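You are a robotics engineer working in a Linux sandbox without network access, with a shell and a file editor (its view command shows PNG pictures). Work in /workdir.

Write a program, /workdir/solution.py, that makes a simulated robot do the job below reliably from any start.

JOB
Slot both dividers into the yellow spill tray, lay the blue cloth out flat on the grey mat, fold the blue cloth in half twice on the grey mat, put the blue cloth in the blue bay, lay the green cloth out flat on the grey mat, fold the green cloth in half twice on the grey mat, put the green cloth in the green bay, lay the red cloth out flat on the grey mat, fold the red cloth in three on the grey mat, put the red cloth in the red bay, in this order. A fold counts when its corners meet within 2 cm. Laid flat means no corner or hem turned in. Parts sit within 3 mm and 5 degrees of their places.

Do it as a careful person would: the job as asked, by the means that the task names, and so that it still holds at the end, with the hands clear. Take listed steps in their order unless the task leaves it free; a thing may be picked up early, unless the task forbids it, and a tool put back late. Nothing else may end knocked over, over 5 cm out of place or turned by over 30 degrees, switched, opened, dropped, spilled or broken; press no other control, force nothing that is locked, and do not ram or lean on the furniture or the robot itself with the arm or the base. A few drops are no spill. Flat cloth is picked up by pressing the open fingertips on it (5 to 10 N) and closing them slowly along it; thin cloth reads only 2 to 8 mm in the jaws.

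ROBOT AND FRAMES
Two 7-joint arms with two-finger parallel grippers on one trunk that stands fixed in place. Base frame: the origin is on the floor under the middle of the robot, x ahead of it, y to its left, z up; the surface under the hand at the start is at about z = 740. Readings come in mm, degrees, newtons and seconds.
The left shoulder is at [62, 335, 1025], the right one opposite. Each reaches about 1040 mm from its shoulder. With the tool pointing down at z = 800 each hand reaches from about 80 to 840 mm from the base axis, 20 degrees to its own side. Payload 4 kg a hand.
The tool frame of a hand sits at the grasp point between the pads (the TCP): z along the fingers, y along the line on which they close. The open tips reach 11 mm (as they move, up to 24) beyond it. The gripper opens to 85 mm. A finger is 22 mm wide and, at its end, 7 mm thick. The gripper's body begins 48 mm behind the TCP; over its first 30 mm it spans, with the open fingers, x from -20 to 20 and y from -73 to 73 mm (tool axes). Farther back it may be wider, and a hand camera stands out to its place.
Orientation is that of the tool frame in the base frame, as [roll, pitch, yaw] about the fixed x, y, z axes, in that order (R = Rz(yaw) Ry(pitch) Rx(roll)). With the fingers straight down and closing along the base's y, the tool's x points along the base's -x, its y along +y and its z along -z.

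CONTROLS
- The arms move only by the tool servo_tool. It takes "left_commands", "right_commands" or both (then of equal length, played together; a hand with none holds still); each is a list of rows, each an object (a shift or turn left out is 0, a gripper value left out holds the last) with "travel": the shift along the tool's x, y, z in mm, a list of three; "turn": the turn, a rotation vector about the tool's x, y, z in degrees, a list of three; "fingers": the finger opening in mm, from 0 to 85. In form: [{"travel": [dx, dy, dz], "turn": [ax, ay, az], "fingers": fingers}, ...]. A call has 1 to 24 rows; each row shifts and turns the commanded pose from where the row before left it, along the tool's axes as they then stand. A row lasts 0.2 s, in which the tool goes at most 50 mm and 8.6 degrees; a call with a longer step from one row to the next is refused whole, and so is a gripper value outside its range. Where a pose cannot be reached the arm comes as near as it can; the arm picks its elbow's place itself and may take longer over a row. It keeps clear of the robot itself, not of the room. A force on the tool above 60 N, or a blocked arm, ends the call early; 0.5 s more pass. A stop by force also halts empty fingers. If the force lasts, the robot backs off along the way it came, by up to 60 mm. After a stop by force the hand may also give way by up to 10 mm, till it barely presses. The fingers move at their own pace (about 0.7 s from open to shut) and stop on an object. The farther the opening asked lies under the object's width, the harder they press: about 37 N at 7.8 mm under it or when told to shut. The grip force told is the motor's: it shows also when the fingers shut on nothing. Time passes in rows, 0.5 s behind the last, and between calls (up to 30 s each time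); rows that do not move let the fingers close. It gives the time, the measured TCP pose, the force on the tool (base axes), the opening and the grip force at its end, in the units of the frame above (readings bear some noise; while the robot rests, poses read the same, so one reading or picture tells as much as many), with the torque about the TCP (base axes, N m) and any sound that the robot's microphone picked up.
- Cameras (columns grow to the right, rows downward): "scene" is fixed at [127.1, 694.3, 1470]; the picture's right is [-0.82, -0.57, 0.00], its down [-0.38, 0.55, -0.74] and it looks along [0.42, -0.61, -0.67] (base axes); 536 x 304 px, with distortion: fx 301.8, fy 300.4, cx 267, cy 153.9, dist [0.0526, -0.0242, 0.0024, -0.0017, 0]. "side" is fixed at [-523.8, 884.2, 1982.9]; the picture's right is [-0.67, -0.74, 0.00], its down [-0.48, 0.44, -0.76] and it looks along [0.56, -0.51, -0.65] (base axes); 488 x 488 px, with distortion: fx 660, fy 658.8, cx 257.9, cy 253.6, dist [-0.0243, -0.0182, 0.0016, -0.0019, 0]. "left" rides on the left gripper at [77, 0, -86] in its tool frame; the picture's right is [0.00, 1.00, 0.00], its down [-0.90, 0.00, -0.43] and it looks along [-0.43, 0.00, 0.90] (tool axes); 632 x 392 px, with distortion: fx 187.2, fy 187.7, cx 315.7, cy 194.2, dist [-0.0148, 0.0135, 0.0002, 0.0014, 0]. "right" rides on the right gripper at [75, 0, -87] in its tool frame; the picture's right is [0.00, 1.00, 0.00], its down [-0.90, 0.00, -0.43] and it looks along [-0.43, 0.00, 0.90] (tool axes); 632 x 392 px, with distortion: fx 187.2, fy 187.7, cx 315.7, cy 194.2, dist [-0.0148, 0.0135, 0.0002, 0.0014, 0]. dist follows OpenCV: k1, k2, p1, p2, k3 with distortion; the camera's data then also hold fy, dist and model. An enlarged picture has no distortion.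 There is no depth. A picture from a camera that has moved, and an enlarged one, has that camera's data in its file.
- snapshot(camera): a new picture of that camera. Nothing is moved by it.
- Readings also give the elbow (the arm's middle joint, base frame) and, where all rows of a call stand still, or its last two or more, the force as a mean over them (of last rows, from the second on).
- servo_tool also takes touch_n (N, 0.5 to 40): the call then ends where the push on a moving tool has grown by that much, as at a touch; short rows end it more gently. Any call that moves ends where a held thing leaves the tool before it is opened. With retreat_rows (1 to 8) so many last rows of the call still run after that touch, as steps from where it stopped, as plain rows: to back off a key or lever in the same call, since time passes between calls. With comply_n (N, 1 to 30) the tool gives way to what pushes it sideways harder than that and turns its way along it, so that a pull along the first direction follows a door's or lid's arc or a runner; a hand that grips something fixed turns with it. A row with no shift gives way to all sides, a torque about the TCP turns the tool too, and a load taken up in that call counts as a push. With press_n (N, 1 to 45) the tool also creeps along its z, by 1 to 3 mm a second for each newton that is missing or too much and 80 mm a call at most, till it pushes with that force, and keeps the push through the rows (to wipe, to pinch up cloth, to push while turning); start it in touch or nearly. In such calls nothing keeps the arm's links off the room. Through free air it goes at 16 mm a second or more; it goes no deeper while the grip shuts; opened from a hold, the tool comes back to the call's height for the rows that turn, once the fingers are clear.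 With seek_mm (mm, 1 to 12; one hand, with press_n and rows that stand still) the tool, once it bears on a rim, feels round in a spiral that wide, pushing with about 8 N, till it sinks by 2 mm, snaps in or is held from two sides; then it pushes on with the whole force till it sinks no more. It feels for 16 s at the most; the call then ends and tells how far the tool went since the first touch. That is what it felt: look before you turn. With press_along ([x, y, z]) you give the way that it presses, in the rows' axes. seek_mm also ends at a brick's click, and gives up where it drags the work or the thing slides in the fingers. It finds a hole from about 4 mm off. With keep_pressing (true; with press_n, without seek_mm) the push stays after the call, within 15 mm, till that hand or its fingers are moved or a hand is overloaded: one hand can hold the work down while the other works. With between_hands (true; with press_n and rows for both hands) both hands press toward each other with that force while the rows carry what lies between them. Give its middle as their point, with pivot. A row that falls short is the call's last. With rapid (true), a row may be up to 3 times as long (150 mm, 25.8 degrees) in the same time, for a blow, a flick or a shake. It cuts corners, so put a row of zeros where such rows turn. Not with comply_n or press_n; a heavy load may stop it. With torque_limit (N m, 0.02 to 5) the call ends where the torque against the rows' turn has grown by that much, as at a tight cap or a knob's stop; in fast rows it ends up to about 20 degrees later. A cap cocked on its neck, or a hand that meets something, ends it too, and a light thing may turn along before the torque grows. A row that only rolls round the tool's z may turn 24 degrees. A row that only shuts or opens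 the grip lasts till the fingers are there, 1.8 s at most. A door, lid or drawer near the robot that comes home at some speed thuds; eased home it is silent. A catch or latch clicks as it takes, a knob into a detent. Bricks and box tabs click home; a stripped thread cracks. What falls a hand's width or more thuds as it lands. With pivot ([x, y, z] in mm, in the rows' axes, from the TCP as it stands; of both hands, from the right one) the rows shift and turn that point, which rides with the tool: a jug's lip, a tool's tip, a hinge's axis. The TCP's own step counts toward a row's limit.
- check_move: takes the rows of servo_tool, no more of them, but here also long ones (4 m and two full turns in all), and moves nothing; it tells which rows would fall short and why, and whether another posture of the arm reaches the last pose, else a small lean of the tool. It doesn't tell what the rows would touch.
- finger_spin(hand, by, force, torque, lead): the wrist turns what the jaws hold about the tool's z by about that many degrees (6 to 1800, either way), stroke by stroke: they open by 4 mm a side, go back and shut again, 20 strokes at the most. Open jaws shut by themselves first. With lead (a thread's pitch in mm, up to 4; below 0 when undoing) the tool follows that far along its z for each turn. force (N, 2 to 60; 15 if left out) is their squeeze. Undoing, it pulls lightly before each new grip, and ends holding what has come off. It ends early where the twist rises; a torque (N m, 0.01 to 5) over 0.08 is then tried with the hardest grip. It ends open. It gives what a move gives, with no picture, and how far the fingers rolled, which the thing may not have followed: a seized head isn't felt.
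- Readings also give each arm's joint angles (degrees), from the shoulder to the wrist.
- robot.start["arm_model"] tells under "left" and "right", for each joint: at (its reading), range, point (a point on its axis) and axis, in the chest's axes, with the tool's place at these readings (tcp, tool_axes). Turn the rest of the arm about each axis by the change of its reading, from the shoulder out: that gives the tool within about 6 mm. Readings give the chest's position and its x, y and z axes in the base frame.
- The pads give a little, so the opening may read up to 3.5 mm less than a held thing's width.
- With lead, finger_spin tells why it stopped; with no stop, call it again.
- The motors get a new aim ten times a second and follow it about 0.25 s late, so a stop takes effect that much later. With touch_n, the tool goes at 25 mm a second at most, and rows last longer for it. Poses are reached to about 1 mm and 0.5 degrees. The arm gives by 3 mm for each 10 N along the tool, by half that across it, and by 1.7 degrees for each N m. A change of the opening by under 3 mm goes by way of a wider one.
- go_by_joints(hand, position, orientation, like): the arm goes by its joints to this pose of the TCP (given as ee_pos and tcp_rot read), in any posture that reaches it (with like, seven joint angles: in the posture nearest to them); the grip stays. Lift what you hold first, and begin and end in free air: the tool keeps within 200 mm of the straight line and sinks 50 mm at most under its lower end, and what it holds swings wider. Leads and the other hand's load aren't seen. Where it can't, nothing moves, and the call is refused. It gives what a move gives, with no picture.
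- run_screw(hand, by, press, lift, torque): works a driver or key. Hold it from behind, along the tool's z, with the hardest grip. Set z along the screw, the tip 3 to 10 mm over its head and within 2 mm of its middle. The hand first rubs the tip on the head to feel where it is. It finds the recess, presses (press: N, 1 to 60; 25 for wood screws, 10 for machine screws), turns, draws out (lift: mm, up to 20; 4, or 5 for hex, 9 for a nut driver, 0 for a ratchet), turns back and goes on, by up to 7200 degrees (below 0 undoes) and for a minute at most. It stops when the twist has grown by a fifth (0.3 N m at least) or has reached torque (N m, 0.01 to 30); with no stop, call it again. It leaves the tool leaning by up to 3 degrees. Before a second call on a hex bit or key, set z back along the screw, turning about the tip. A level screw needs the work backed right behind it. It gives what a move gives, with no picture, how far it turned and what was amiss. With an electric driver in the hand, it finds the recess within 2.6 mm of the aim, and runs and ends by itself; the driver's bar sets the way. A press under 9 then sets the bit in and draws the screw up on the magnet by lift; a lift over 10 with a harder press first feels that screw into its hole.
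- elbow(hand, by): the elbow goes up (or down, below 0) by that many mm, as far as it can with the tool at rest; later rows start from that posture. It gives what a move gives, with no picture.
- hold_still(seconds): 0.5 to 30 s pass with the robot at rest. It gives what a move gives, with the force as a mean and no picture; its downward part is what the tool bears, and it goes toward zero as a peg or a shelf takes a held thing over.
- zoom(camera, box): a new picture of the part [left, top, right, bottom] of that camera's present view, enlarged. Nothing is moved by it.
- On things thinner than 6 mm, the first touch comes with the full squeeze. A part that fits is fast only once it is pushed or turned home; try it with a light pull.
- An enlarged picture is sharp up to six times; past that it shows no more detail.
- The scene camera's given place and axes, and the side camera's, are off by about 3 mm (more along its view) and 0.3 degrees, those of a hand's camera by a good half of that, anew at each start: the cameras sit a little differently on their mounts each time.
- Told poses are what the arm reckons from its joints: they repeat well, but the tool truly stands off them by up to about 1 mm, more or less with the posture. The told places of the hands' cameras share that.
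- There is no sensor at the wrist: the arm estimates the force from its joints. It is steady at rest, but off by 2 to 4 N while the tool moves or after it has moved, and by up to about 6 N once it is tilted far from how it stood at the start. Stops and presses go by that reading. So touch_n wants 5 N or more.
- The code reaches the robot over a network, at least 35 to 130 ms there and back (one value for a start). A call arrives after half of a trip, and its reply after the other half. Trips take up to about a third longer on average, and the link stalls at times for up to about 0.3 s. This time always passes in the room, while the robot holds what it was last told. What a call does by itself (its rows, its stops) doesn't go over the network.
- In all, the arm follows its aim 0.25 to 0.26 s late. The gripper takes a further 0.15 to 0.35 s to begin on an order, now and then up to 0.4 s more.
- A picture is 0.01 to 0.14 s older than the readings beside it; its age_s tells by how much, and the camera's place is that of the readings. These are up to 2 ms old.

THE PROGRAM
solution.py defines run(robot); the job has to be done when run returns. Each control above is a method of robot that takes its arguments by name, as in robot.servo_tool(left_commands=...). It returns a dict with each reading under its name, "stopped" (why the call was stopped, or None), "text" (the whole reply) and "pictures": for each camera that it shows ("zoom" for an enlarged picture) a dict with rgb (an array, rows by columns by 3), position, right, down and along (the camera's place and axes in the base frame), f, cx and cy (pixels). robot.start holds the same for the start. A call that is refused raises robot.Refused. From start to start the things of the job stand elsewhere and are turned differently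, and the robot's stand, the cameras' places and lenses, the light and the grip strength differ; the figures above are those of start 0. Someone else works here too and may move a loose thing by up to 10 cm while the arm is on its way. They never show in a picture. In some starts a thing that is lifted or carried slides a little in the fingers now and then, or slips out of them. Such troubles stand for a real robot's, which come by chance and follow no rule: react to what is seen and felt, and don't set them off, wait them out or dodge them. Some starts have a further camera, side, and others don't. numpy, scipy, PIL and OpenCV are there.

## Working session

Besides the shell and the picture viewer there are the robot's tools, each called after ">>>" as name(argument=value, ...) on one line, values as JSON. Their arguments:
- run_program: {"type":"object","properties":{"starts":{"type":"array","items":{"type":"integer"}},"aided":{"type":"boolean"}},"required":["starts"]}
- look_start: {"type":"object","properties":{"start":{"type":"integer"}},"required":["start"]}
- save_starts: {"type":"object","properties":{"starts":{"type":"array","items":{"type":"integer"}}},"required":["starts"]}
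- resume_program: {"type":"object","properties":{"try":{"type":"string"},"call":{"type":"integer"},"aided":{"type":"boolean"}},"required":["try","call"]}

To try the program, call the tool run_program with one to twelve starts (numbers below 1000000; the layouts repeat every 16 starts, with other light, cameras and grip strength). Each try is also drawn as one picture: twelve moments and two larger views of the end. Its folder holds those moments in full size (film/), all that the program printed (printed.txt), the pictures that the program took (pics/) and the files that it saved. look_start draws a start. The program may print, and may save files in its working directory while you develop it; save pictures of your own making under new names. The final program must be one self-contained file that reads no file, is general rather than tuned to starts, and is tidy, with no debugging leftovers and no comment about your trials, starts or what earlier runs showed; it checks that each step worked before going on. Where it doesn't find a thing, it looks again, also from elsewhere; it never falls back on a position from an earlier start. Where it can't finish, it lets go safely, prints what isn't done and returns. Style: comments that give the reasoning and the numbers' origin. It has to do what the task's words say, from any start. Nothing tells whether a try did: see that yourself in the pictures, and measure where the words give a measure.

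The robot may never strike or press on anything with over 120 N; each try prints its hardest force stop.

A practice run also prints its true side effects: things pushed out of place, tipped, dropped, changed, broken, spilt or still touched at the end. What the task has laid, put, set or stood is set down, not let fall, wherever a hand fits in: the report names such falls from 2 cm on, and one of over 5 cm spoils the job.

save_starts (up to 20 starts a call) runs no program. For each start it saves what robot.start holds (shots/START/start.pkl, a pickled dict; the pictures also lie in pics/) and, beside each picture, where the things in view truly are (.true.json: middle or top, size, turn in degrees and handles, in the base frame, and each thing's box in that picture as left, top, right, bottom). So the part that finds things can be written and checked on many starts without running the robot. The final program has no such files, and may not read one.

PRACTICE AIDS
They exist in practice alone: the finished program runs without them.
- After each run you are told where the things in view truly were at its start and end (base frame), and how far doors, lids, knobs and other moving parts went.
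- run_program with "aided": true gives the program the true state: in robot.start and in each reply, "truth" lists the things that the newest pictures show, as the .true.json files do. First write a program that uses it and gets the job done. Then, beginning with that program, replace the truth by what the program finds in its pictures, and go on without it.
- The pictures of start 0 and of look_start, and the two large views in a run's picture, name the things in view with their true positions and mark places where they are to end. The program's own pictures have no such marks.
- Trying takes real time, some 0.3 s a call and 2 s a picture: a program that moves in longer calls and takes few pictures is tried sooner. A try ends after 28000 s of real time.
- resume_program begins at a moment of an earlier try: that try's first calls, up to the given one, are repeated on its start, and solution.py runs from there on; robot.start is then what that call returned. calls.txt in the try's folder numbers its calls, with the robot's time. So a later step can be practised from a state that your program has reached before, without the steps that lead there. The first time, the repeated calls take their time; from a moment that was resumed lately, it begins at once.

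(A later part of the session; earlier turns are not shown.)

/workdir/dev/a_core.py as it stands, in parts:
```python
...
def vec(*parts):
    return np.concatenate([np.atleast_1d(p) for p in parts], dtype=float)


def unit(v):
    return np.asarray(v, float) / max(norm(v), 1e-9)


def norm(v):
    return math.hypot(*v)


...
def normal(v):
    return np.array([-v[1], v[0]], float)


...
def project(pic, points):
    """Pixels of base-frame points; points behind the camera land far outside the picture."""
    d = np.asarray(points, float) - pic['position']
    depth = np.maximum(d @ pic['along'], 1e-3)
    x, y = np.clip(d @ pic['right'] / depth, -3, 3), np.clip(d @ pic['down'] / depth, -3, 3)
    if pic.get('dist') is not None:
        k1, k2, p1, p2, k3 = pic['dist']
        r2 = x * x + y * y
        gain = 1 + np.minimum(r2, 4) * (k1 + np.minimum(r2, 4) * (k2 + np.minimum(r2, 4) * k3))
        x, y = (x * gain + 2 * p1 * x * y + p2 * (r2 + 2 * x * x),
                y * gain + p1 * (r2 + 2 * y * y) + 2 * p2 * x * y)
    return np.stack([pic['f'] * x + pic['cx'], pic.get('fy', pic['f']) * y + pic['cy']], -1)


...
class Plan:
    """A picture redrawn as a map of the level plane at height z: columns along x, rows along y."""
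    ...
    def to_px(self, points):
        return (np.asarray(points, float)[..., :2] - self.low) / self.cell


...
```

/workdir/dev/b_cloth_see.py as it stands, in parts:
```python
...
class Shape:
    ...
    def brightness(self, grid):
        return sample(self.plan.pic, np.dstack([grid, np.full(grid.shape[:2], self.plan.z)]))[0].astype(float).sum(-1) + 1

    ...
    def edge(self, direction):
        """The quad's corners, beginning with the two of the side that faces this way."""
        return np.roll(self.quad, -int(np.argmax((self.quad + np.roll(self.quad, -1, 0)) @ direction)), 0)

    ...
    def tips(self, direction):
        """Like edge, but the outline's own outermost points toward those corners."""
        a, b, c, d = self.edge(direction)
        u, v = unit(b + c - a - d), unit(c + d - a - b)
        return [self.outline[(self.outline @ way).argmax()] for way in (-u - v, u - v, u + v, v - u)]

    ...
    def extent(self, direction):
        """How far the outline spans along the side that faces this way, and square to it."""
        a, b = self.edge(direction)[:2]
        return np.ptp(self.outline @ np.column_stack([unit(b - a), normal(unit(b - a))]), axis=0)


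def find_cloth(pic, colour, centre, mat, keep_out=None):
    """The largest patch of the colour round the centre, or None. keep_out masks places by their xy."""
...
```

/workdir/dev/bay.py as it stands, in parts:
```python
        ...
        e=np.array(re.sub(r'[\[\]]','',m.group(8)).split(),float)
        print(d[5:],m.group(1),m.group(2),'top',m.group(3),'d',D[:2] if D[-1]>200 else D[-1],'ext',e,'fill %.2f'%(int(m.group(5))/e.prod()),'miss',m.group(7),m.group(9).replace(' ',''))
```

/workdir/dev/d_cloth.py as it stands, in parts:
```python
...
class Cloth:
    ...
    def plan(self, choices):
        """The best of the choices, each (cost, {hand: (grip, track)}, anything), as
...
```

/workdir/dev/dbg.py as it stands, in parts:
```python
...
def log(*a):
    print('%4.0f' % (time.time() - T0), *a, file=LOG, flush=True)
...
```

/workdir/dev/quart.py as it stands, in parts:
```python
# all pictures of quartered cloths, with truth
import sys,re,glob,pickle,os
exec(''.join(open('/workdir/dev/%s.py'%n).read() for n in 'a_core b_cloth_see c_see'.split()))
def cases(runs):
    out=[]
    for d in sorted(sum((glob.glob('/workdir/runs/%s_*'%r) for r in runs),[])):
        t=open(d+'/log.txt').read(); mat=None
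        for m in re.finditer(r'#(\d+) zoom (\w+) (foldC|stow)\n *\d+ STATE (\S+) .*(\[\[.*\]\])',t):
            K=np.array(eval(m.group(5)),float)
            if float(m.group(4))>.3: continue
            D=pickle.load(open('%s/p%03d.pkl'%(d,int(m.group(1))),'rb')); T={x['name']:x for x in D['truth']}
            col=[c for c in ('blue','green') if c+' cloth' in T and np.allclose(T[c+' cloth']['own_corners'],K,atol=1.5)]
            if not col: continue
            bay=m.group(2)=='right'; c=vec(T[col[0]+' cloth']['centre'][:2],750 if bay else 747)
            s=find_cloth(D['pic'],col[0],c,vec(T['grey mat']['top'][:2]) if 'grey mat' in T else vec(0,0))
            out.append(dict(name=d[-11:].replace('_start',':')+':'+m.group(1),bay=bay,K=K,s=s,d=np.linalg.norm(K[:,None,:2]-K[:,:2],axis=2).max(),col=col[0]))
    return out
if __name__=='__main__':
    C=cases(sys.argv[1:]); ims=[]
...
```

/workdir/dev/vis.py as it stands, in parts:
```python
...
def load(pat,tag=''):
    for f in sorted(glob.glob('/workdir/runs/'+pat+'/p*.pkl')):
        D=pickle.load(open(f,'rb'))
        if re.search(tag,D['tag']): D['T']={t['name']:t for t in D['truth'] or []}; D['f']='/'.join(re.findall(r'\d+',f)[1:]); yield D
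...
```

View /tmp/m.png

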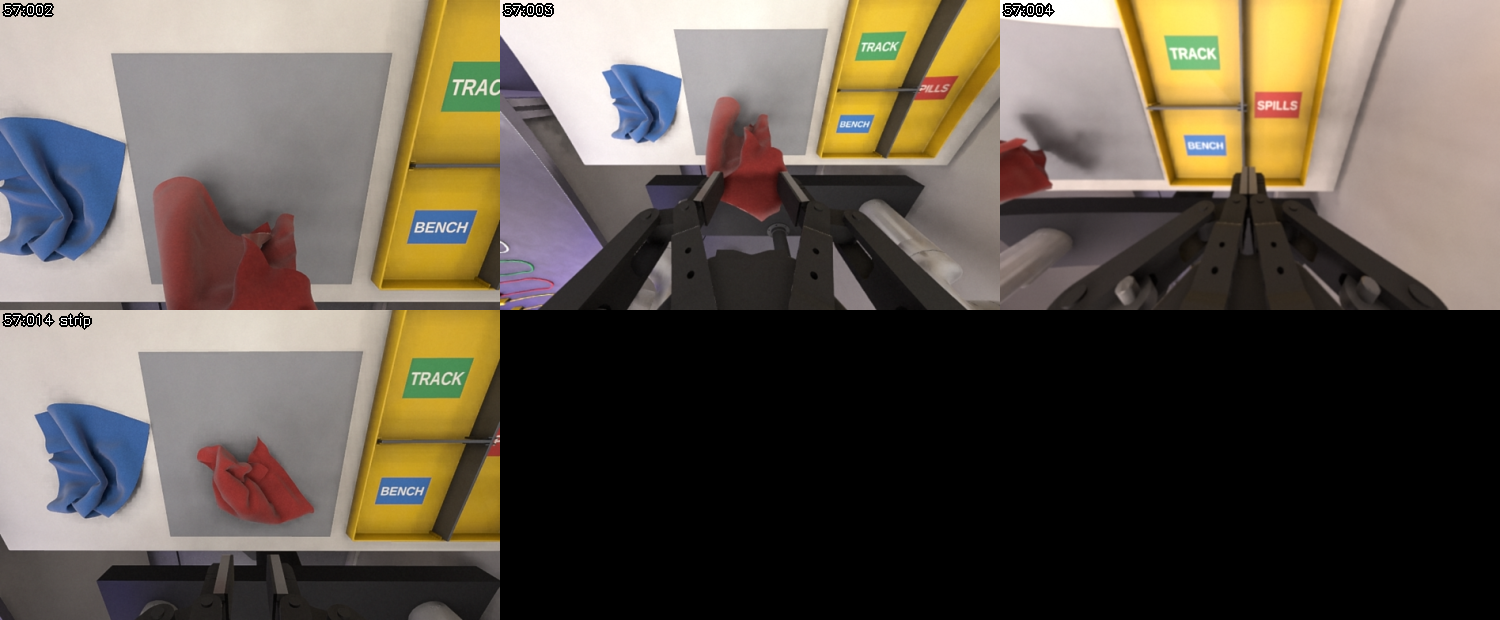

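```bash
cd /workdir; cat > /tmp/q3.py <<'EOF'
import sys,re,glob,pickle,os
exec(''.join(open('/workdir/dev/%s.py'%n).read() for n in 'a_core b_cloth_see c_see'.split()))
for d in sorted(sum((glob.glob('/workdir/runs/%s_*'%r) for r in '045 046 047 048 049 050 051 052 053'.split()),[])):
    t=open(d+'/log.txt').read()
    for m in re.finditer(r'#(\d+) zoom (\w+) (foldC|stow)\n *\d+ STATE (\S+) .*(\[\[.*\]\])',t):
        K=np.array(eval(m.group(5)),float)
        if not .28<float(m.group(4))<.4: continue
        D=pickle.load(open('%s/p%03d.pkl'%(d,int(m.group(1))),'rb')); T={x['name']:x for x in D['truth']}
        if 'red cloth' not in T or not np.allclose(T['red cloth']['own_corners'],K,atol=1.5): continue
        bay=m.group(2)=='right'; c=vec(T['red cloth']['centre'][:2],750 if bay else 745)
        s=find_cloth(D['pic'],'red',c,vec(T['grey mat']['top'][:2]) if 'grey mat' in T else vec(0,0))
        e=s.extent(Y); q=s.edge(Y)
        off=[round(np.linalg.norm(K[:,:2]-p,axis=1).min()) for p in s.tips(Y)]
        print(d[-11:],m.group(1),'BAY' if bay else 'mat',m.group(4),'ext %.0f %.0f'%tuple(e),'fill %.2f'%(s.area/e.prod()),'off',off,'z',(K[:,2]-742).astype(int),'sides',s.sides.round(),'miss',s.missing.round())
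EOF
python3 /tmp/q3.py
```

```text
046_start11 119 mat 0.32 ext 267 101 fill 0.85 off [6, 5, 22, 13] z [13 12  7  6] sides [ 86. 269.  92. 250.] miss [3. 6. 8. 1.]
/046_start2 115 mat 0.32 ext 265 101 fill 0.89 off [5, 10, 15, 13] z [12 12  2 22] sides [ 90. 267.  98. 251.] miss [ 2.  6. 12.  1.]
/046_start5 143 mat 0.3 ext 263 97 fill 0.91 off [3, 10, 16, 10] z [15 14 14 24] sides [263.  92. 255.  90.] miss [6. 9. 1. 2.]
/046_start5 154 BAY 0.35 ext 259 109 fill 0.88 off [2, 1, 12, 10] z [ 3  7 20 24] sides [ 98. 247. 108. 254.] miss [ 9.  8. 13.  7.]
048_start13 170 mat 0.35 ext 261 103 fill 0.94 off [3, 17, 8, 7] z [ 7 14 14 11] sides [260.  95. 255. 100.] miss [2. 3. 1. 2.]
048_start13 182 BAY 0.33 ext 258 104 fill 0.86 off [6, 7, 12, 6] z [ 9 33  5 16] sides [262.  93. 235. 102.] miss [12. 16.  2.  1.]
048_start15 164 mat 0.34 ext 258 101 fill 0.95 off [4, 8, 4, 17] z [14  9  3 17] sides [ 97. 257.  98. 254.] miss [1. 3. 2. 0.]
048_start15 176 BAY 0.34 ext 261 102 fill 0.88 off [4, 9, 4, 19] z [16 19 13 31] sides [ 95. 236.  97. 260.] miss [10.  2.  2.  6.]
048_start17 177 mat 0.35 ext 270 107 fill 0.92 off [13, 12, 9, 19] z [11  3  2 18] sides [ 98. 272. 101. 261.] miss [4. 5. 9. 1.]
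048_start19 156 mat 0.35 ext 268 105 fill 0.91 off [19, 2, 20, 16] z [11  2  8 13] sides [100. 269.  97. 256.] miss [2. 4. 9. 0.]
048_start19 168 BAY 0.31 ext 266 102 fill 0.83 off [8, 4, 26, 35] z [10 21  3 27] sides [253.  90. 247.  86.] miss [4. 3. 3. 1.]
048_start21 138 mat 0.35 ext 261 103 fill 0.93 off [13, 9, 4, 16] z [ 4 12 16 14] sides [258.  96. 256.  98.] miss [1. 4. 1. 3.]
048_start21 149 BAY 0.34 ext 254 97 fill 0.94 off [19, 9, 2, 7] z [ 4 11 31 18] sides [ 94. 245.  94. 249.] miss [4. 0. 1. 1.]
048_start23 158 mat 0.35 ext 266 100 fill 0.97 off [7, 5, 11, 10] z [14  3 12 17] sides [ 98. 261.  99. 265.] miss [4. 1. 1. 3.]
048_start23 169 BAY 0.34 ext 257 98 fill 0.92 off [4, 7, 5, 19] z [15  7 11 34] sides [ 95. 240.  94. 257.] miss [6. 5. 5. 6.]
049_start32 294 mat 0.34 ext 260 100 fill 0.95 off [22, 10, 13, 20] z [15  2 15  2] sides [ 99. 258.  94. 254.] miss [2. 3. 1. 5.]
049_start33 230 mat 0.36 ext 265 101 fill 0.97 off [15, 6, 5, 7] z [ 4  4  5 20] sides [262.  99. 260.  99.] miss [2. 2. 3. 1.]
049_start33 245 BAY 0.33 ext 251 99 fill 0.89 off [18, 9, 1, 2] z [ 6  5  5 21] sides [246.  89. 246.  90.] miss [0. 0. 1. 2.]
049_start34 180 mat 0.35 ext 274 130 fill 0.75 off [30, 10, 5, 5] z [14 13 14 11] sides [230. 131. 282.  83.] miss [ 1.  3. 16.  5.]
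049_start34 182 mat 0.35 ext 274 129 fill 0.76 off [30, 11, 4, 4] z [14 13 14 11] sides [229. 132. 283.  84.] miss [ 1.  3. 17.  6.]
049_start35 269 mat 0.35 ext 264 102 fill 0.96 off [19, 20, 14, 4] z [17 11  4  9] sides [263.  99. 258. 100.] miss [4. 2. 1. 1.]
049_start35 283 BAY 0.32 ext 256 106 fill 0.83 off [10, 26, 10, 7] z [22 17  7 13] sides [ 94. 238.  87. 260.] miss [15.  1.  2.  1.]
049_start35 285 BAY 0.32 ext 255 108 fill 0.83 off [9, 28, 11, 7] z [22 17  7 13] sides [ 99. 238.  87. 254.] miss [12.  1.  3.  1.]
049_start36 204 mat 0.32 ext 260 101 fill 0.90 off [16, 12, 32, 1] z [ 9 18  0 22] sides [ 84. 254.  99. 259.] miss [4. 0. 0. 5.]
049_start37 209 mat 0.34 ext 264 102 fill 0.95 off [8, 7, 5, 4] z [15  2  7 17] sides [263.  98. 257.  98.] miss [4. 4. 1. 2.]
049_start37 225 BAY 0.33 ext 255 103 fill 0.85 off [11, 6, 5, 2] z [17  6  5 19] sides [ 94. 247.  88. 248.] miss [1. 5. 1. 7.]
049_start37 227 BAY 0.33 ext 255 104 fill 0.85 off [12, 7, 4, 2] z [17  6  5 19] sides [ 93. 245.  91. 247.] miss [1. 3. 1. 7.]
049_start38 201 mat 0.35 ext 263 102 fill 0.94 off [13, 13, 10, 14] z [16 10 13  4] sides [263.  97. 255.  98.] miss [4. 3. 1. 1.]
049_start40 280 mat 0.34 ext 262 100 fill 0.95 off [5, 14, 6, 25] z [10 10  6 15] sides [ 96. 260.  96. 257.] miss [2. 4. 1. 0.]
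049_start42 196 mat 0.35 ext 265 101 fill 0.96 off [6, 6, 15, 13] z [15  5  3 18] sides [258.  98. 264.  98.] miss [1. 0. 2. 3.]
049_start43 163 mat 0.33 ext 267 101 fill 0.93 off [9, 7, 2, 3] z [13 14 12  4] sides [253.  94. 267. 101.] miss [0. 2. 2. 6.]
049_start43 266 mat 0.35 ext 266 109 fill 0.91 off [3, 13, 18, 15] z [15  2  4 16] sides [107. 264.  97. 256.] miss [1. 6. 2. 1.]
049_start43 279 BAY 0.33 ext 256 112 fill 0.81 off [3, 26, 22, 19] z [15  4 12 19] sides [248.  84. 248. 102.] miss [2. 1. 0. 8.]
049_start43 281 BAY 0.33 ext 256 113 fill 0.81 off [2, 23, 23, 21] z [15  4 12 19] sides [247.  85. 247. 102.] miss [ 2.  0.  0. 10.]
053_start50 205 mat 0.35 ext 260 101 fill 0.93 off [6, 2, 5, 10] z [ 8  3  5 15] sides [252.  97. 259.  94.] miss [1. 1. 2. 6.]
053_start50 223 BAY 0.32 ext 252 100 fill 0.88 off [2, 5, 3, 11] z [18  5  7 25] sides [249.  86. 250.  88.] miss [0. 1. 1. 2.]
053_start52 236 mat 0.36 ext 264 102 fill 0.97 off [8, 13, 32, 16] z [15 14  9  3] sides [261. 100. 258. 100.] miss [3. 1. 1. 2.]
053_start52 254 BAY 0.32 ext 255 104 fill 0.86 off [2, 9, 41, 7] z [16 16 16  5] sides [ 97. 246.  81. 254.] miss [1. 3. 0. 1.]
```

```bash
cd /workdir; cat > /tmp/q4.py <<'EOF'
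import sys,re,glob,pickle,os
exec(''.join(open('/workdir/dev/%s.py'%n).read() for n in 'a_core b_cloth_see c_see'.split()))
ims=[]
for d in sorted(sum((glob.glob('/workdir/runs/%s_*'%r) for r in '046 048 049 050 051 052 053'.split()),[])):
    t=open(d+'/log.txt').read()
    M=list(re.finditer(r'#(\d+) zoom (\w+) (\S+)\n *\d+ STATE (\S+) .*(\[\[.*\]\])',t))
    def load(m,z):
        K=np.array(eval(m.group(5)),float)
        D=pickle.load(open('%s/p%03d.pkl'%(d,int(m.group(1))),'rb')); T={x['name']:x for x in D['truth']}
        if 'red cloth' not in T or not np.allclose(T['red cloth']['own_corners'],K,atol=1.5): return None
        return K,find_cloth(D['pic'],'red',vec(T['red cloth']['centre'][:2],z),vec(T['grey mat']['top'][:2]))
    for i,m in enumerate(M[:-1]):
        if m.group(3)=='foldA' and M[i+1].group(3)=='foldC' and .28<float(M[i+1].group(4))<.4 and float(m.group(4))>.58:
            A,B=load(m,742.5),load(M[i+1],745)
            if not A or not B: continue
            (K,s),(K2,s2)=A,B
            lo,hi=s.quad[:,1].min(),s.quad[:,1].max()
            inner=np.argsort(np.abs(K[:,1]-(lo+hi)/2))[:2]; inner=inner[np.argsort(K[inner,0])]; outer=[k for k in np.argsort(K[:,0]) if k not in inner]
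            sg=1 if K[outer,1].mean()<K[inner,1].mean() else -1   # crease side
            a,b,c,dd=s.edge(sg*Y); e=unit(b-a); n=normal(e); P=sorted((a,b),key=lambda p:p[0])
            r1=[(round((K[k,:2]-p)@n),round((K[k,:2]-p)@e*np.sign(e[0])*w),int(K[k,2]-742)) for k,p,w in zip(inner,P,(1,-1))]
            a,b,c,dd=s2.edge(sg*Y); e=unit(b-a); n=normal(e); P=sorted((a,b),key=lambda p:p[0])
            f=lambda ks:[(round((K2[k,:2]-p)@n),round((K2[k,:2]-p)@e*np.sign(e[0])*w),int(K2[k,2]-742)) for k,p,w in zip(ks,P,(1,-1))]
            print(d[-11:],m.group(1),'sg',sg,'R1 ext %.0f %.0f'%tuple(s.extent(Y)),r1,'| R2 w %.0f'%s2.extent(Y)[1],'inner',f(inner),'outer',f(outer))
            pl=Plan(s.plan.pic,s.centre-(140,115),s.centre+(140,115),745,1.)
            im=pl.rgb.astype(float).sum(-1); l,h=np.percentile(im[60:170,60:220],50)*np.array([.55,1.3]); im=np.clip((im-l)/(h-l),0,1)*255
            im=np.ascontiguousarray(np.dstack([im]*3).astype(np.uint8))[:230,:280].copy()
            for k in inner: cv2.circle(im,tuple(pl.to_px(K[k]).astype(int).tolist()),3,(0,0,255),1)
            cv2.putText(im,d[-11:].replace('_start',':'),(80,20),0,.5,(0,0,255),1); ims.append(im)
while len(ims)%6: ims.append(ims[0]*0)
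cv2.imwrite('/tmp/m.png',np.vstack([np.hstack(ims[k:k+6]) for k in range(0,len(ims),6)]))
EOF
python3 /tmp/q4.py
```

```text
046_start11 99 sg 1 R1 ext 262 205 [(94, 0, 7), (70, 2, 13)] | R2 w 101 inner [(64, 5, 12), (72, -3, 7)] outer [(1, 1, 13), (-6, 7, 6)]
/046_start2 95 sg 1 R1 ext 263 203 [(92, 2, 9), (78, 1, 12)] | R2 w 101 inner [(71, -3, 2), (72, 0, 12)] outer [(9, -2, 22), (0, 2, 12)]
/046_start5 122 sg 1 R1 ext 258 204 [(84, 5, 14), (76, 2, 17)] | R2 w 97 inner [(71, 4, 14), (73, 1, 14)] outer [(5, 6, 24), (0, 1, 15)]
048_start13 152 sg 1 R1 ext 261 203 [(93, 11, 12), (90, 5, 13)] | R2 w 103 inner [(92, 6, 11), (85, -2, 7)] outer [(16, -2, 14), (0, 3, 14)]
048_start15 146 sg 1 R1 ext 260 200 [(96, 3, 7), (91, 6, 16)] | R2 w 101 inner [(91, 2, 3), (82, 10, 9)] outer [(5, 4, 17), (4, -1, 14)]
048_start17 159 sg 1 R1 ext 262 203 [(97, 3, 4), (96, 4, 5)] | R2 w 107 inner [(93, 8, 3), (79, -4, 2)] outer [(8, 2, 11), (5, 8, 18)]
048_start19 138 sg 1 R1 ext 264 202 [(86, 16, 2), (78, 7, 10)] | R2 w 105 inner [(86, 12, 2), (75, -1, 8)] outer [(4, -1, 11), (8, 15, 13)]
048_start21 120 sg 1 R1 ext 265 204 [(101, 5, 2), (91, 9, 20)] | R2 w 103 inner [(96, 0, 4), (80, 6, 14)] outer [(12, 2, 12), (9, 2, 16)]
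048_start23 140 sg -1 R1 ext 262 203 [(93, 3, 2), (97, 7, 13)] | R2 w 100 inner [(91, 2, 3), (91, 6, 12)] outer [(10, 1, 14), (7, 9, 17)]
049_start32 276 sg -1 R1 ext 257 199 [(93, 7, 6), (93, 11, 17)] | R2 w 100 inner [(93, 9, 2), (75, 17, 15)] outer [(12, 1, 15), (0, 21, 2)]
049_start33 212 sg 1 R1 ext 263 203 [(95, 6, 6), (94, 5, 10)] | R2 w 101 inner [(93, 1, 4), (92, 3, 5)] outer [(3, 4, 4), (14, 9, 20)]
049_start34 162 sg -1 R1 ext 259 204 [(96, 5, 5), (98, 3, 2)] | R2 w 130 inner [(75, -10, 11), (93, -7, 14)] outer [(-4, 3, 14), (0, 2, 13)]
049_start35 251 sg 1 R1 ext 260 202 [(102, 10, 18), (97, 8, 5)] | R2 w 102 inner [(88, 8, 11), (93, 3, 4)] outer [(19, 0, 17), (7, 19, 9)]
049_start36 186 sg -1 R1 ext 266 200 [(78, 8, 2), (94, 5, 13)] | R2 w 101 inner [(72, -5, 0), (80, 11, 18)] outer [(14, 25, 22), (1, 0, 9)]
049_start38 182 sg 1 R1 ext 260 202 [(94, 2, 12), (92, 13, 12)] | R2 w 102 inner [(84, -1, 13), (88, 10, 10)] outer [(8, 11, 4), (9, 3, 16)]
049_start42 178 sg -1 R1 ext 264 201 [(92, 1, 12), (97, 5, 4)] | R2 w 101 inner [(91, 1, 5), (92, 3, 3)] outer [(13, -2, 15), (11, 6, 18)]
049_start43 145 sg -1 R1 ext 261 203 [(97, 1, 4), (89, 4, 12)] | R2 w 101 inner [(93, -2, 12), (84, 1, 14)] outer [(2, -1, 4), (4, 3, 13)]
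049_start43 248 sg 1 R1 ext 265 208 [(78, 1, 3), (91, 5, 9)] | R2 w 109 inner [(82, -1, 2), (82, 2, 4)] outer [(9, 8, 15), (-4, 4, 16)]
053_start50 187 sg -1 R1 ext 259 200 [(90, -4, 3), (93, 1, 11)] | R2 w 101 inner [(87, -3, 3), (91, -3, 5)] outer [(-1, 0, 8), (7, 7, 15)]
053_start52 213 sg -1 R1 ext 259 200 [(92, 7, 15), (92, 4, 3)] | R2 w 102 inner [(88, 10, 15), (92, 4, 3)] outer [(30, 17, 14), (13, 9, 9)]
```

View /tmp/m.png

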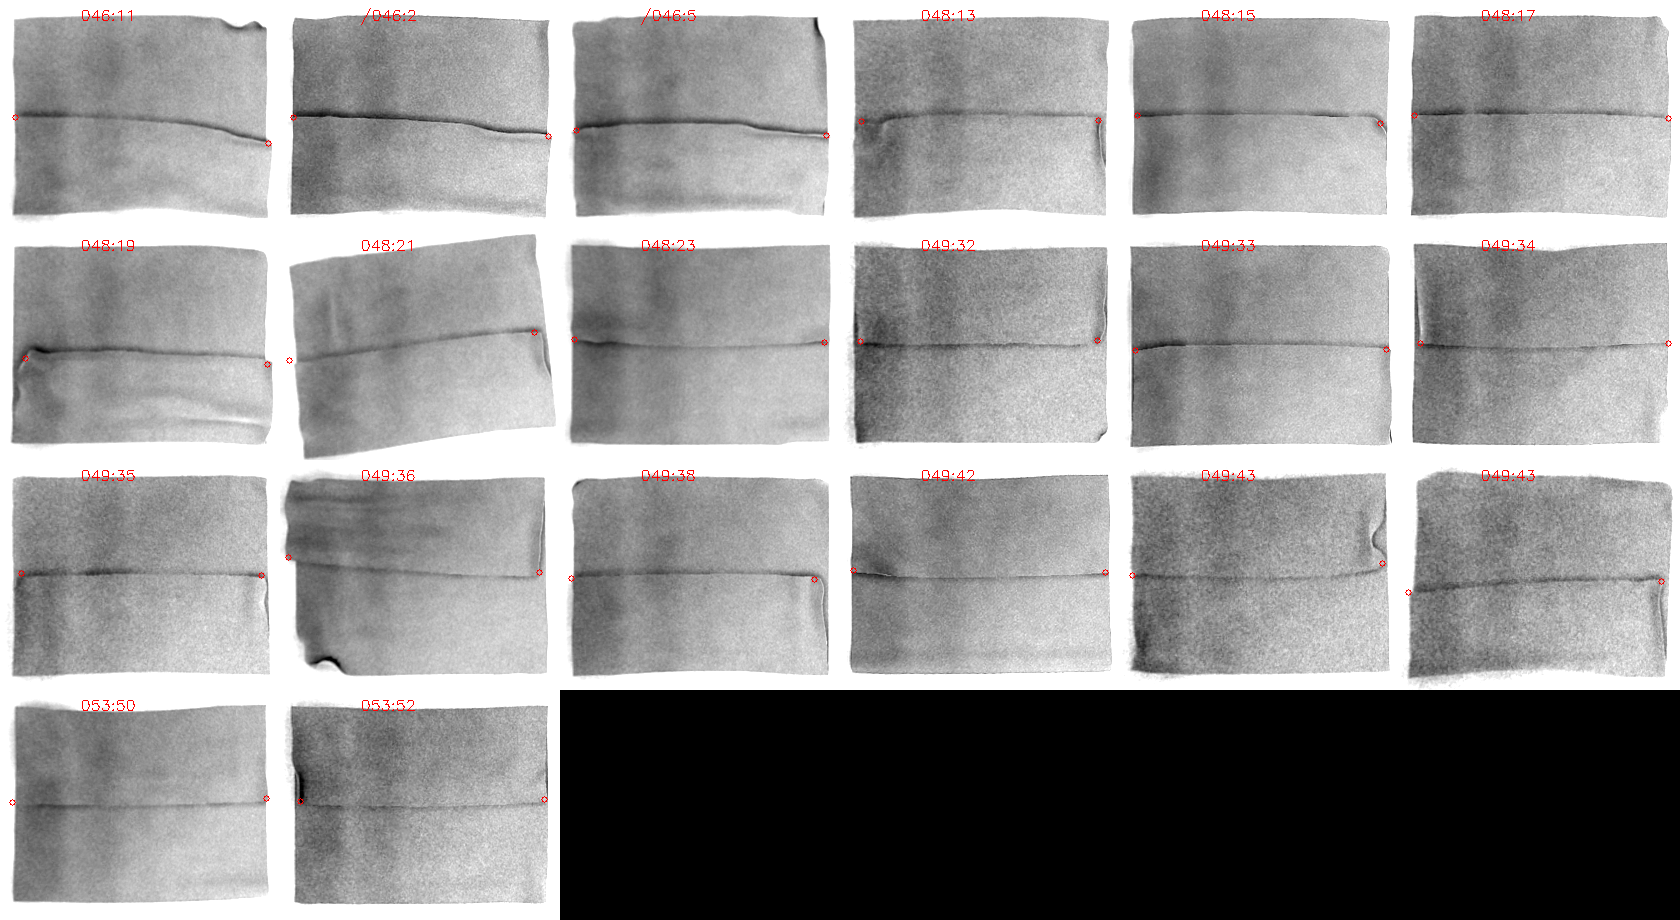

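```bash
cd /workdir; cat > dev/reds.py <<'EOF'
import sys,re,glob,pickle,os
exec(''.join(open('/workdir/dev/%s.py'%n).read() for n in 'a_core b_cloth_see c_see'.split()))
def reds(runs='046 048 049 050 051 052 053'):
  out=[]
  for d in sorted(sum((glob.glob('/workdir/runs/%s_*'%r) for r in runs.split()),[])):
    t=open(d+'/log.txt').read()
    M=list(re.finditer(r'#(\d+) zoom (\w+) (\S+)\n *\d+ STATE (\S+) .*(\[\[.*\]\])',t))
    def load(m,z):
        K=np.array(eval(m.group(5)),float)
        D=pickle.load(open('%s/p%03d.pkl'%(d,int(m.group(1))),'rb')); T={x['name']:x for x in D['truth']}
        if 'red cloth' not in T or not np.allclose(T['red cloth']['own_corners'],K,atol=1.5): return None
        return K,find_cloth(D['pic'],'red',vec(T['red cloth']['centre'][:2],z),vec(T['grey mat']['top'][:2]) if 'grey mat' in T else vec(0,0))
    for i,m in enumerate(M[:-1]):
        if m.group(3)=='foldA' and M[i+1].group(3)=='foldC' and .28<float(M[i+1].group(4))<.4 and float(m.group(4))>.58:
            A,B=load(m,742.5),load(M[i+1],745)
            if not A or not B: continue
            (K,s)=A
            lo,hi=s.quad[:,1].min(),s.quad[:,1].max()
            inner=np.argsort(np.abs(K[:,1]-(lo+hi)/2))[:2]; inner=inner[np.argsort(K[inner,0])]; outer=[k for k in np.argsort(K[:,0]) if k not in inner]
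            sg=1 if K[outer,1].mean()<K[inner,1].mean() else -1
            bay=[load(x,750) for x in M[i+2:i+4] if x.group(2)=='right' and x.group(3)=='stow']
            out.append(dict(name=d[-11:].replace('_start',':'),sg=sg,inner=inner,outer=outer,r1=A,r2=B,bay=bay[0] if bay else None))
  return out
if __name__=='__main__':
  R=reds(); pickle.dump([{k:((v[0],v[1].plan.pic,v[1].plan.z,v[1].centre) if k in('r1','r2','bay') and v else v) for k,v in r.items()} for r in R],open('/tmp/reds.pkl','wb'))
  ims=[]
  for key in ('r2','bay'):
    for r in R:
        if not r[key]: continue
        K,s=r[key]
        pl=Plan(s.plan.pic,s.centre-(140,62),s.centre+(140,62),s.plan.z+3,.7)
        im=pl.rgb.astype(float).sum(-1); l,h=np.percentile(im[50:120,60:340],50)*np.array([.55,1.3]); im=np.clip((im-l)/(h-l),0,1)*255
        im=np.ascontiguousarray(np.dstack([im]*3).astype(np.uint8))[:176,:400].copy(); p=s.plan.pic
        for k in r['outer']:
            P=K[k]; Q=p['position']+(P-p['position'])*(pl.z-p['position'][2])/(P[2]-p['position'][2]); cv2.circle(im,tuple(pl.to_px(Q).astype(int).tolist()),3,(0,0,255),1)
        cv2.putText(im,r['name']+key,(140,90),0,.5,(0,0,255),1); ims.append(im)
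  while len(ims)%4: ims.append(ims[0]*0)
  cv2.imwrite('/tmp/m.png',np.vstack([np.hstack(ims[k:k+4]) for k in range(0,len(ims),4)]))
EOF
python3 dev/reds.py
```

```text
(no output)
```

View /tmp/m.png

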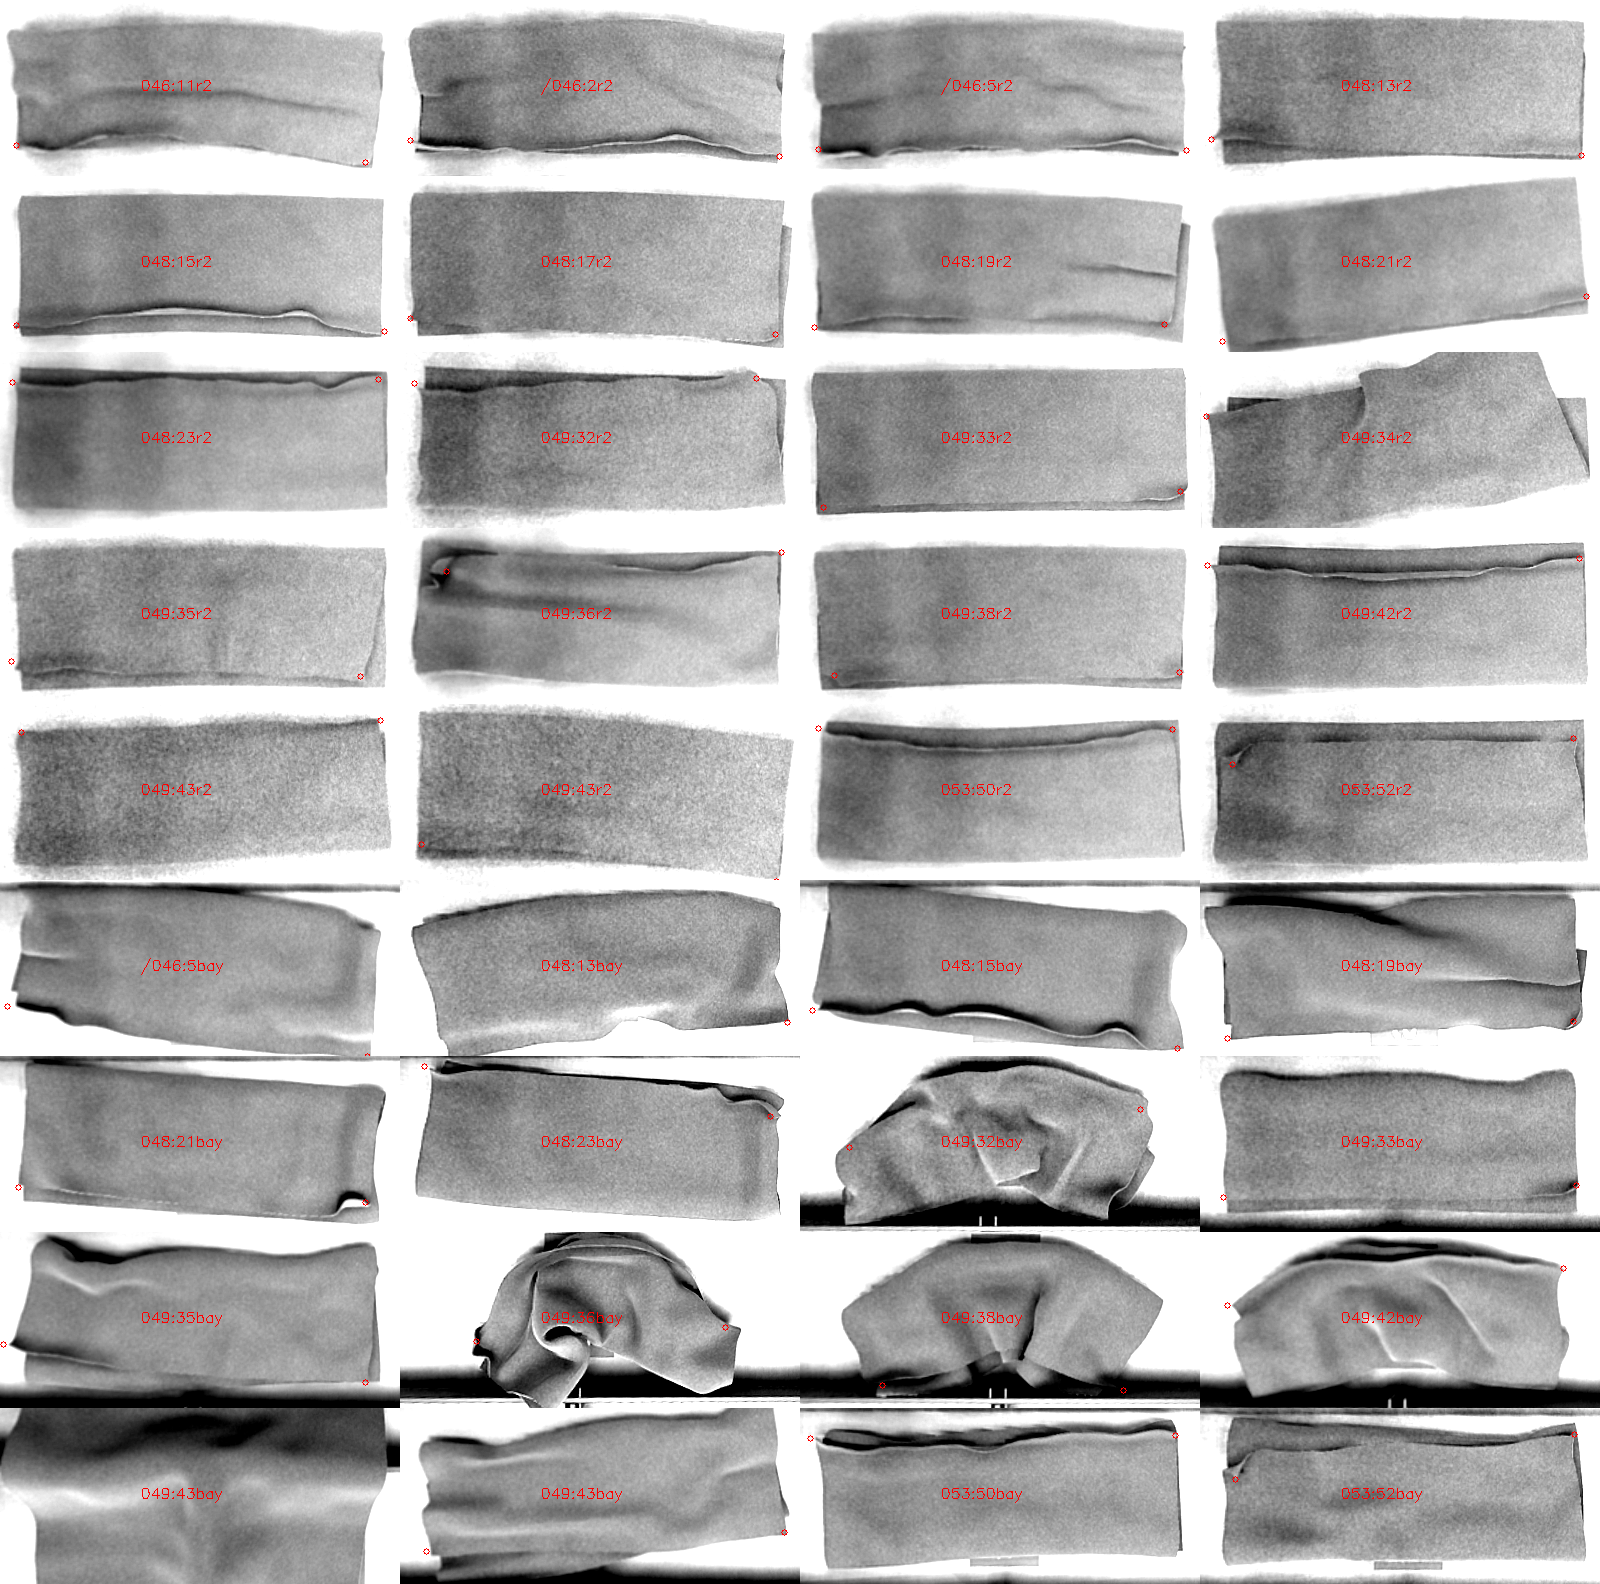

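```bash
cd /workdir; cat > /tmp/q5.py <<'EOF'
import sys; sys.argv=['x']
exec(open('/workdir/dev/reds.py').read().split("if __name__")[0])
def relief(self,direction,us,vs):
    a,b=self.edge(direction)[:2]; e=unit(b-a); out=[]
    for corner,way in sorted(((a,e),(b,-e)),key=lambda c:c[0][0]):
        light=ndimage.gaussian_filter(np.log(self.brightness(corner+np.arange(*us)[:,None,None]*way+np.arange(*vs)[:,None]*normal(e))),1)
        out.append(light-ndimage.gaussian_filter(light,6))
    return out
def truth(K,ks,s,sg):
    a,b,c,dd=s.edge(sg*Y); e=unit(b-a); n=normal(e); P=sorted((a,b),key=lambda p:p[0])
    return [(round((K[k,:2]-p)@n),round((K[k,:2]-p)@e*np.sign(e[0])*w)) for k,p,w in zip(ks,P,(1,-1))]
for r in reds():
    K,s=r['r1']; sg=r['sg']
    R=relief(s,sg*Y,(7,24),(55,125))
    o=[r['name'],'R1',truth(K,r['inner'],s,sg),[(55+int(x.mean(0).argmin()),round(-x.mean(0).min(),2)) for x in R]]
    for key in ('r2','bay'):
        if r[key] and r[key][1].area>20000:
            K,s=r[key]; R=relief(s,sg*Y,(9,32),(21,55))
            o+=['|',key,truth(K,r['outer'],s,sg),[round(float(np.abs(x).max()),2) for x in R]]
    print(*o)
EOF
python3 /tmp/q5.py | sed 's/np.float64//g'
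```

```text
046:11 R1 [(94, 0), (70, 2)] [(97, (0.12)), (75, (0.13))] | r2 [(1, 1), (-6, 7)] [0.07, 0.08]
/046:2 R1 [(92, 2), (78, 1)] [(95, (0.19)), (83, (0.2))] | r2 [(9, -2), (0, 2)] [0.11, 0.06]
/046:5 R1 [(84, 5), (76, 2)] [(89, (0.14)), (80, (0.14))] | r2 [(5, 6), (0, 1)] [0.09, 0.06] | bay [(8, 2), (5, 2)] [0.16, 0.08]
048:13 R1 [(93, 11), (90, 5)] [(94, (0.06)), (95, (0.06))] | r2 [(16, -2), (0, 3)] [0.08, 0.04] | bay [(-7, -6), (0, 1)] [0.05, 0.08]
048:15 R1 [(96, 3), (91, 6)] [(97, (0.13)), (98, (0.07))] | r2 [(5, 4), (4, -1)] [0.03, 0.03] | bay [(6, 11), (6, 3)] [0.04, 0.27]
048:17 R1 [(97, 3), (96, 4)] [(100, (0.12)), (100, (0.07))] | r2 [(8, 2), (5, 8)] [0.05, 0.04]
048:19 R1 [(86, 16), (78, 7)] [(96, (0.05)), (86, (0.05))] | r2 [(4, -1), (8, 15)] [0.04, 0.18] | bay [(-2, -3), (4, 11)] [0.04, 0.16]
048:21 R1 [(101, 5), (91, 9)] [(101, (0.03)), (95, (0.14))] | r2 [(12, 2), (9, 2)] [0.04, 0.02] | bay [(9, 0), (16, 10)] [0.04, 0.34]
048:23 R1 [(93, 3), (97, 7)] [(96, (0.09)), (96, (0.11))] | r2 [(10, 1), (7, 9)] [0.04, 0.02] | bay [(2, -6), (22, 9)] [0.04, 0.05]
049:32 R1 [(93, 7), (93, 11)] [(96, (0.15)), (90, (0.03))] | r2 [(12, 1), (0, 21)] [0.09, 0.05]
049:33 R1 [(95, 6), (94, 5)] [(99, (0.13)), (98, (0.09))] | r2 [(3, 4), (14, 9)] [0.05, 0.03] | bay [(5, -3), (19, 3)] [0.05, 0.07]
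049:34 R1 [(96, 5), (98, 3)] [(98, (0.12)), (99, (0.06))] | r2 [(-4, 3), (0, 2)] [0.05, 0.05]
049:35 R1 [(102, 10), (97, 8)] [(100, (0.09)), (98, (0.15))] | r2 [(19, 0), (7, 19)] [0.1, 0.08] | bay [(34, 2), (-1, 11)] [0.4, 0.03]
049:36 R1 [(78, 8), (94, 5)] [(79, (0.03)), (99, (0.06))] | r2 [(14, 25), (1, 0)] [0.2, 0.03]
049:38 R1 [(94, 2), (92, 13)] [(99, (0.08)), (97, (0.12))] | r2 [(8, 11), (9, 3)] [0.04, 0.03]
049:42 R1 [(92, 1), (97, 5)] [(96, (0.13)), (99, (0.11))] | r2 [(13, -2), (11, 6)] [0.05, 0.04]
049:43 R1 [(97, 1), (89, 4)] [(97, (0.09)), (96, (0.09))] | r2 [(2, -1), (4, 3)] [0.09, 0.05] | bay [(-6, 5), (0, 10)] [0.14, 0.14]
049:43 R1 [(78, 1), (91, 5)] [(82, (0.08)), (96, (0.12))] | r2 [(9, 8), (-4, 4)] [0.08, 0.05] | bay [(34, 0), (-2, 3)] [0.18, 0.08]
053:50 R1 [(90, -4), (93, 1)] [(94, (0.05)), (97, (0.06))] | r2 [(-1, 0), (7, 7)] [0.05, 0.03] | bay [(-2, -3), (8, 4)] [0.05, 0.03]
053:52 R1 [(92, 7), (92, 4)] [(72, (0.04)), (97, (0.07))] | r2 [(30, 17), (13, 9)] [0.19, 0.04] | bay [(40, 10), (-7, 5)] [0.23, 0.06]
```

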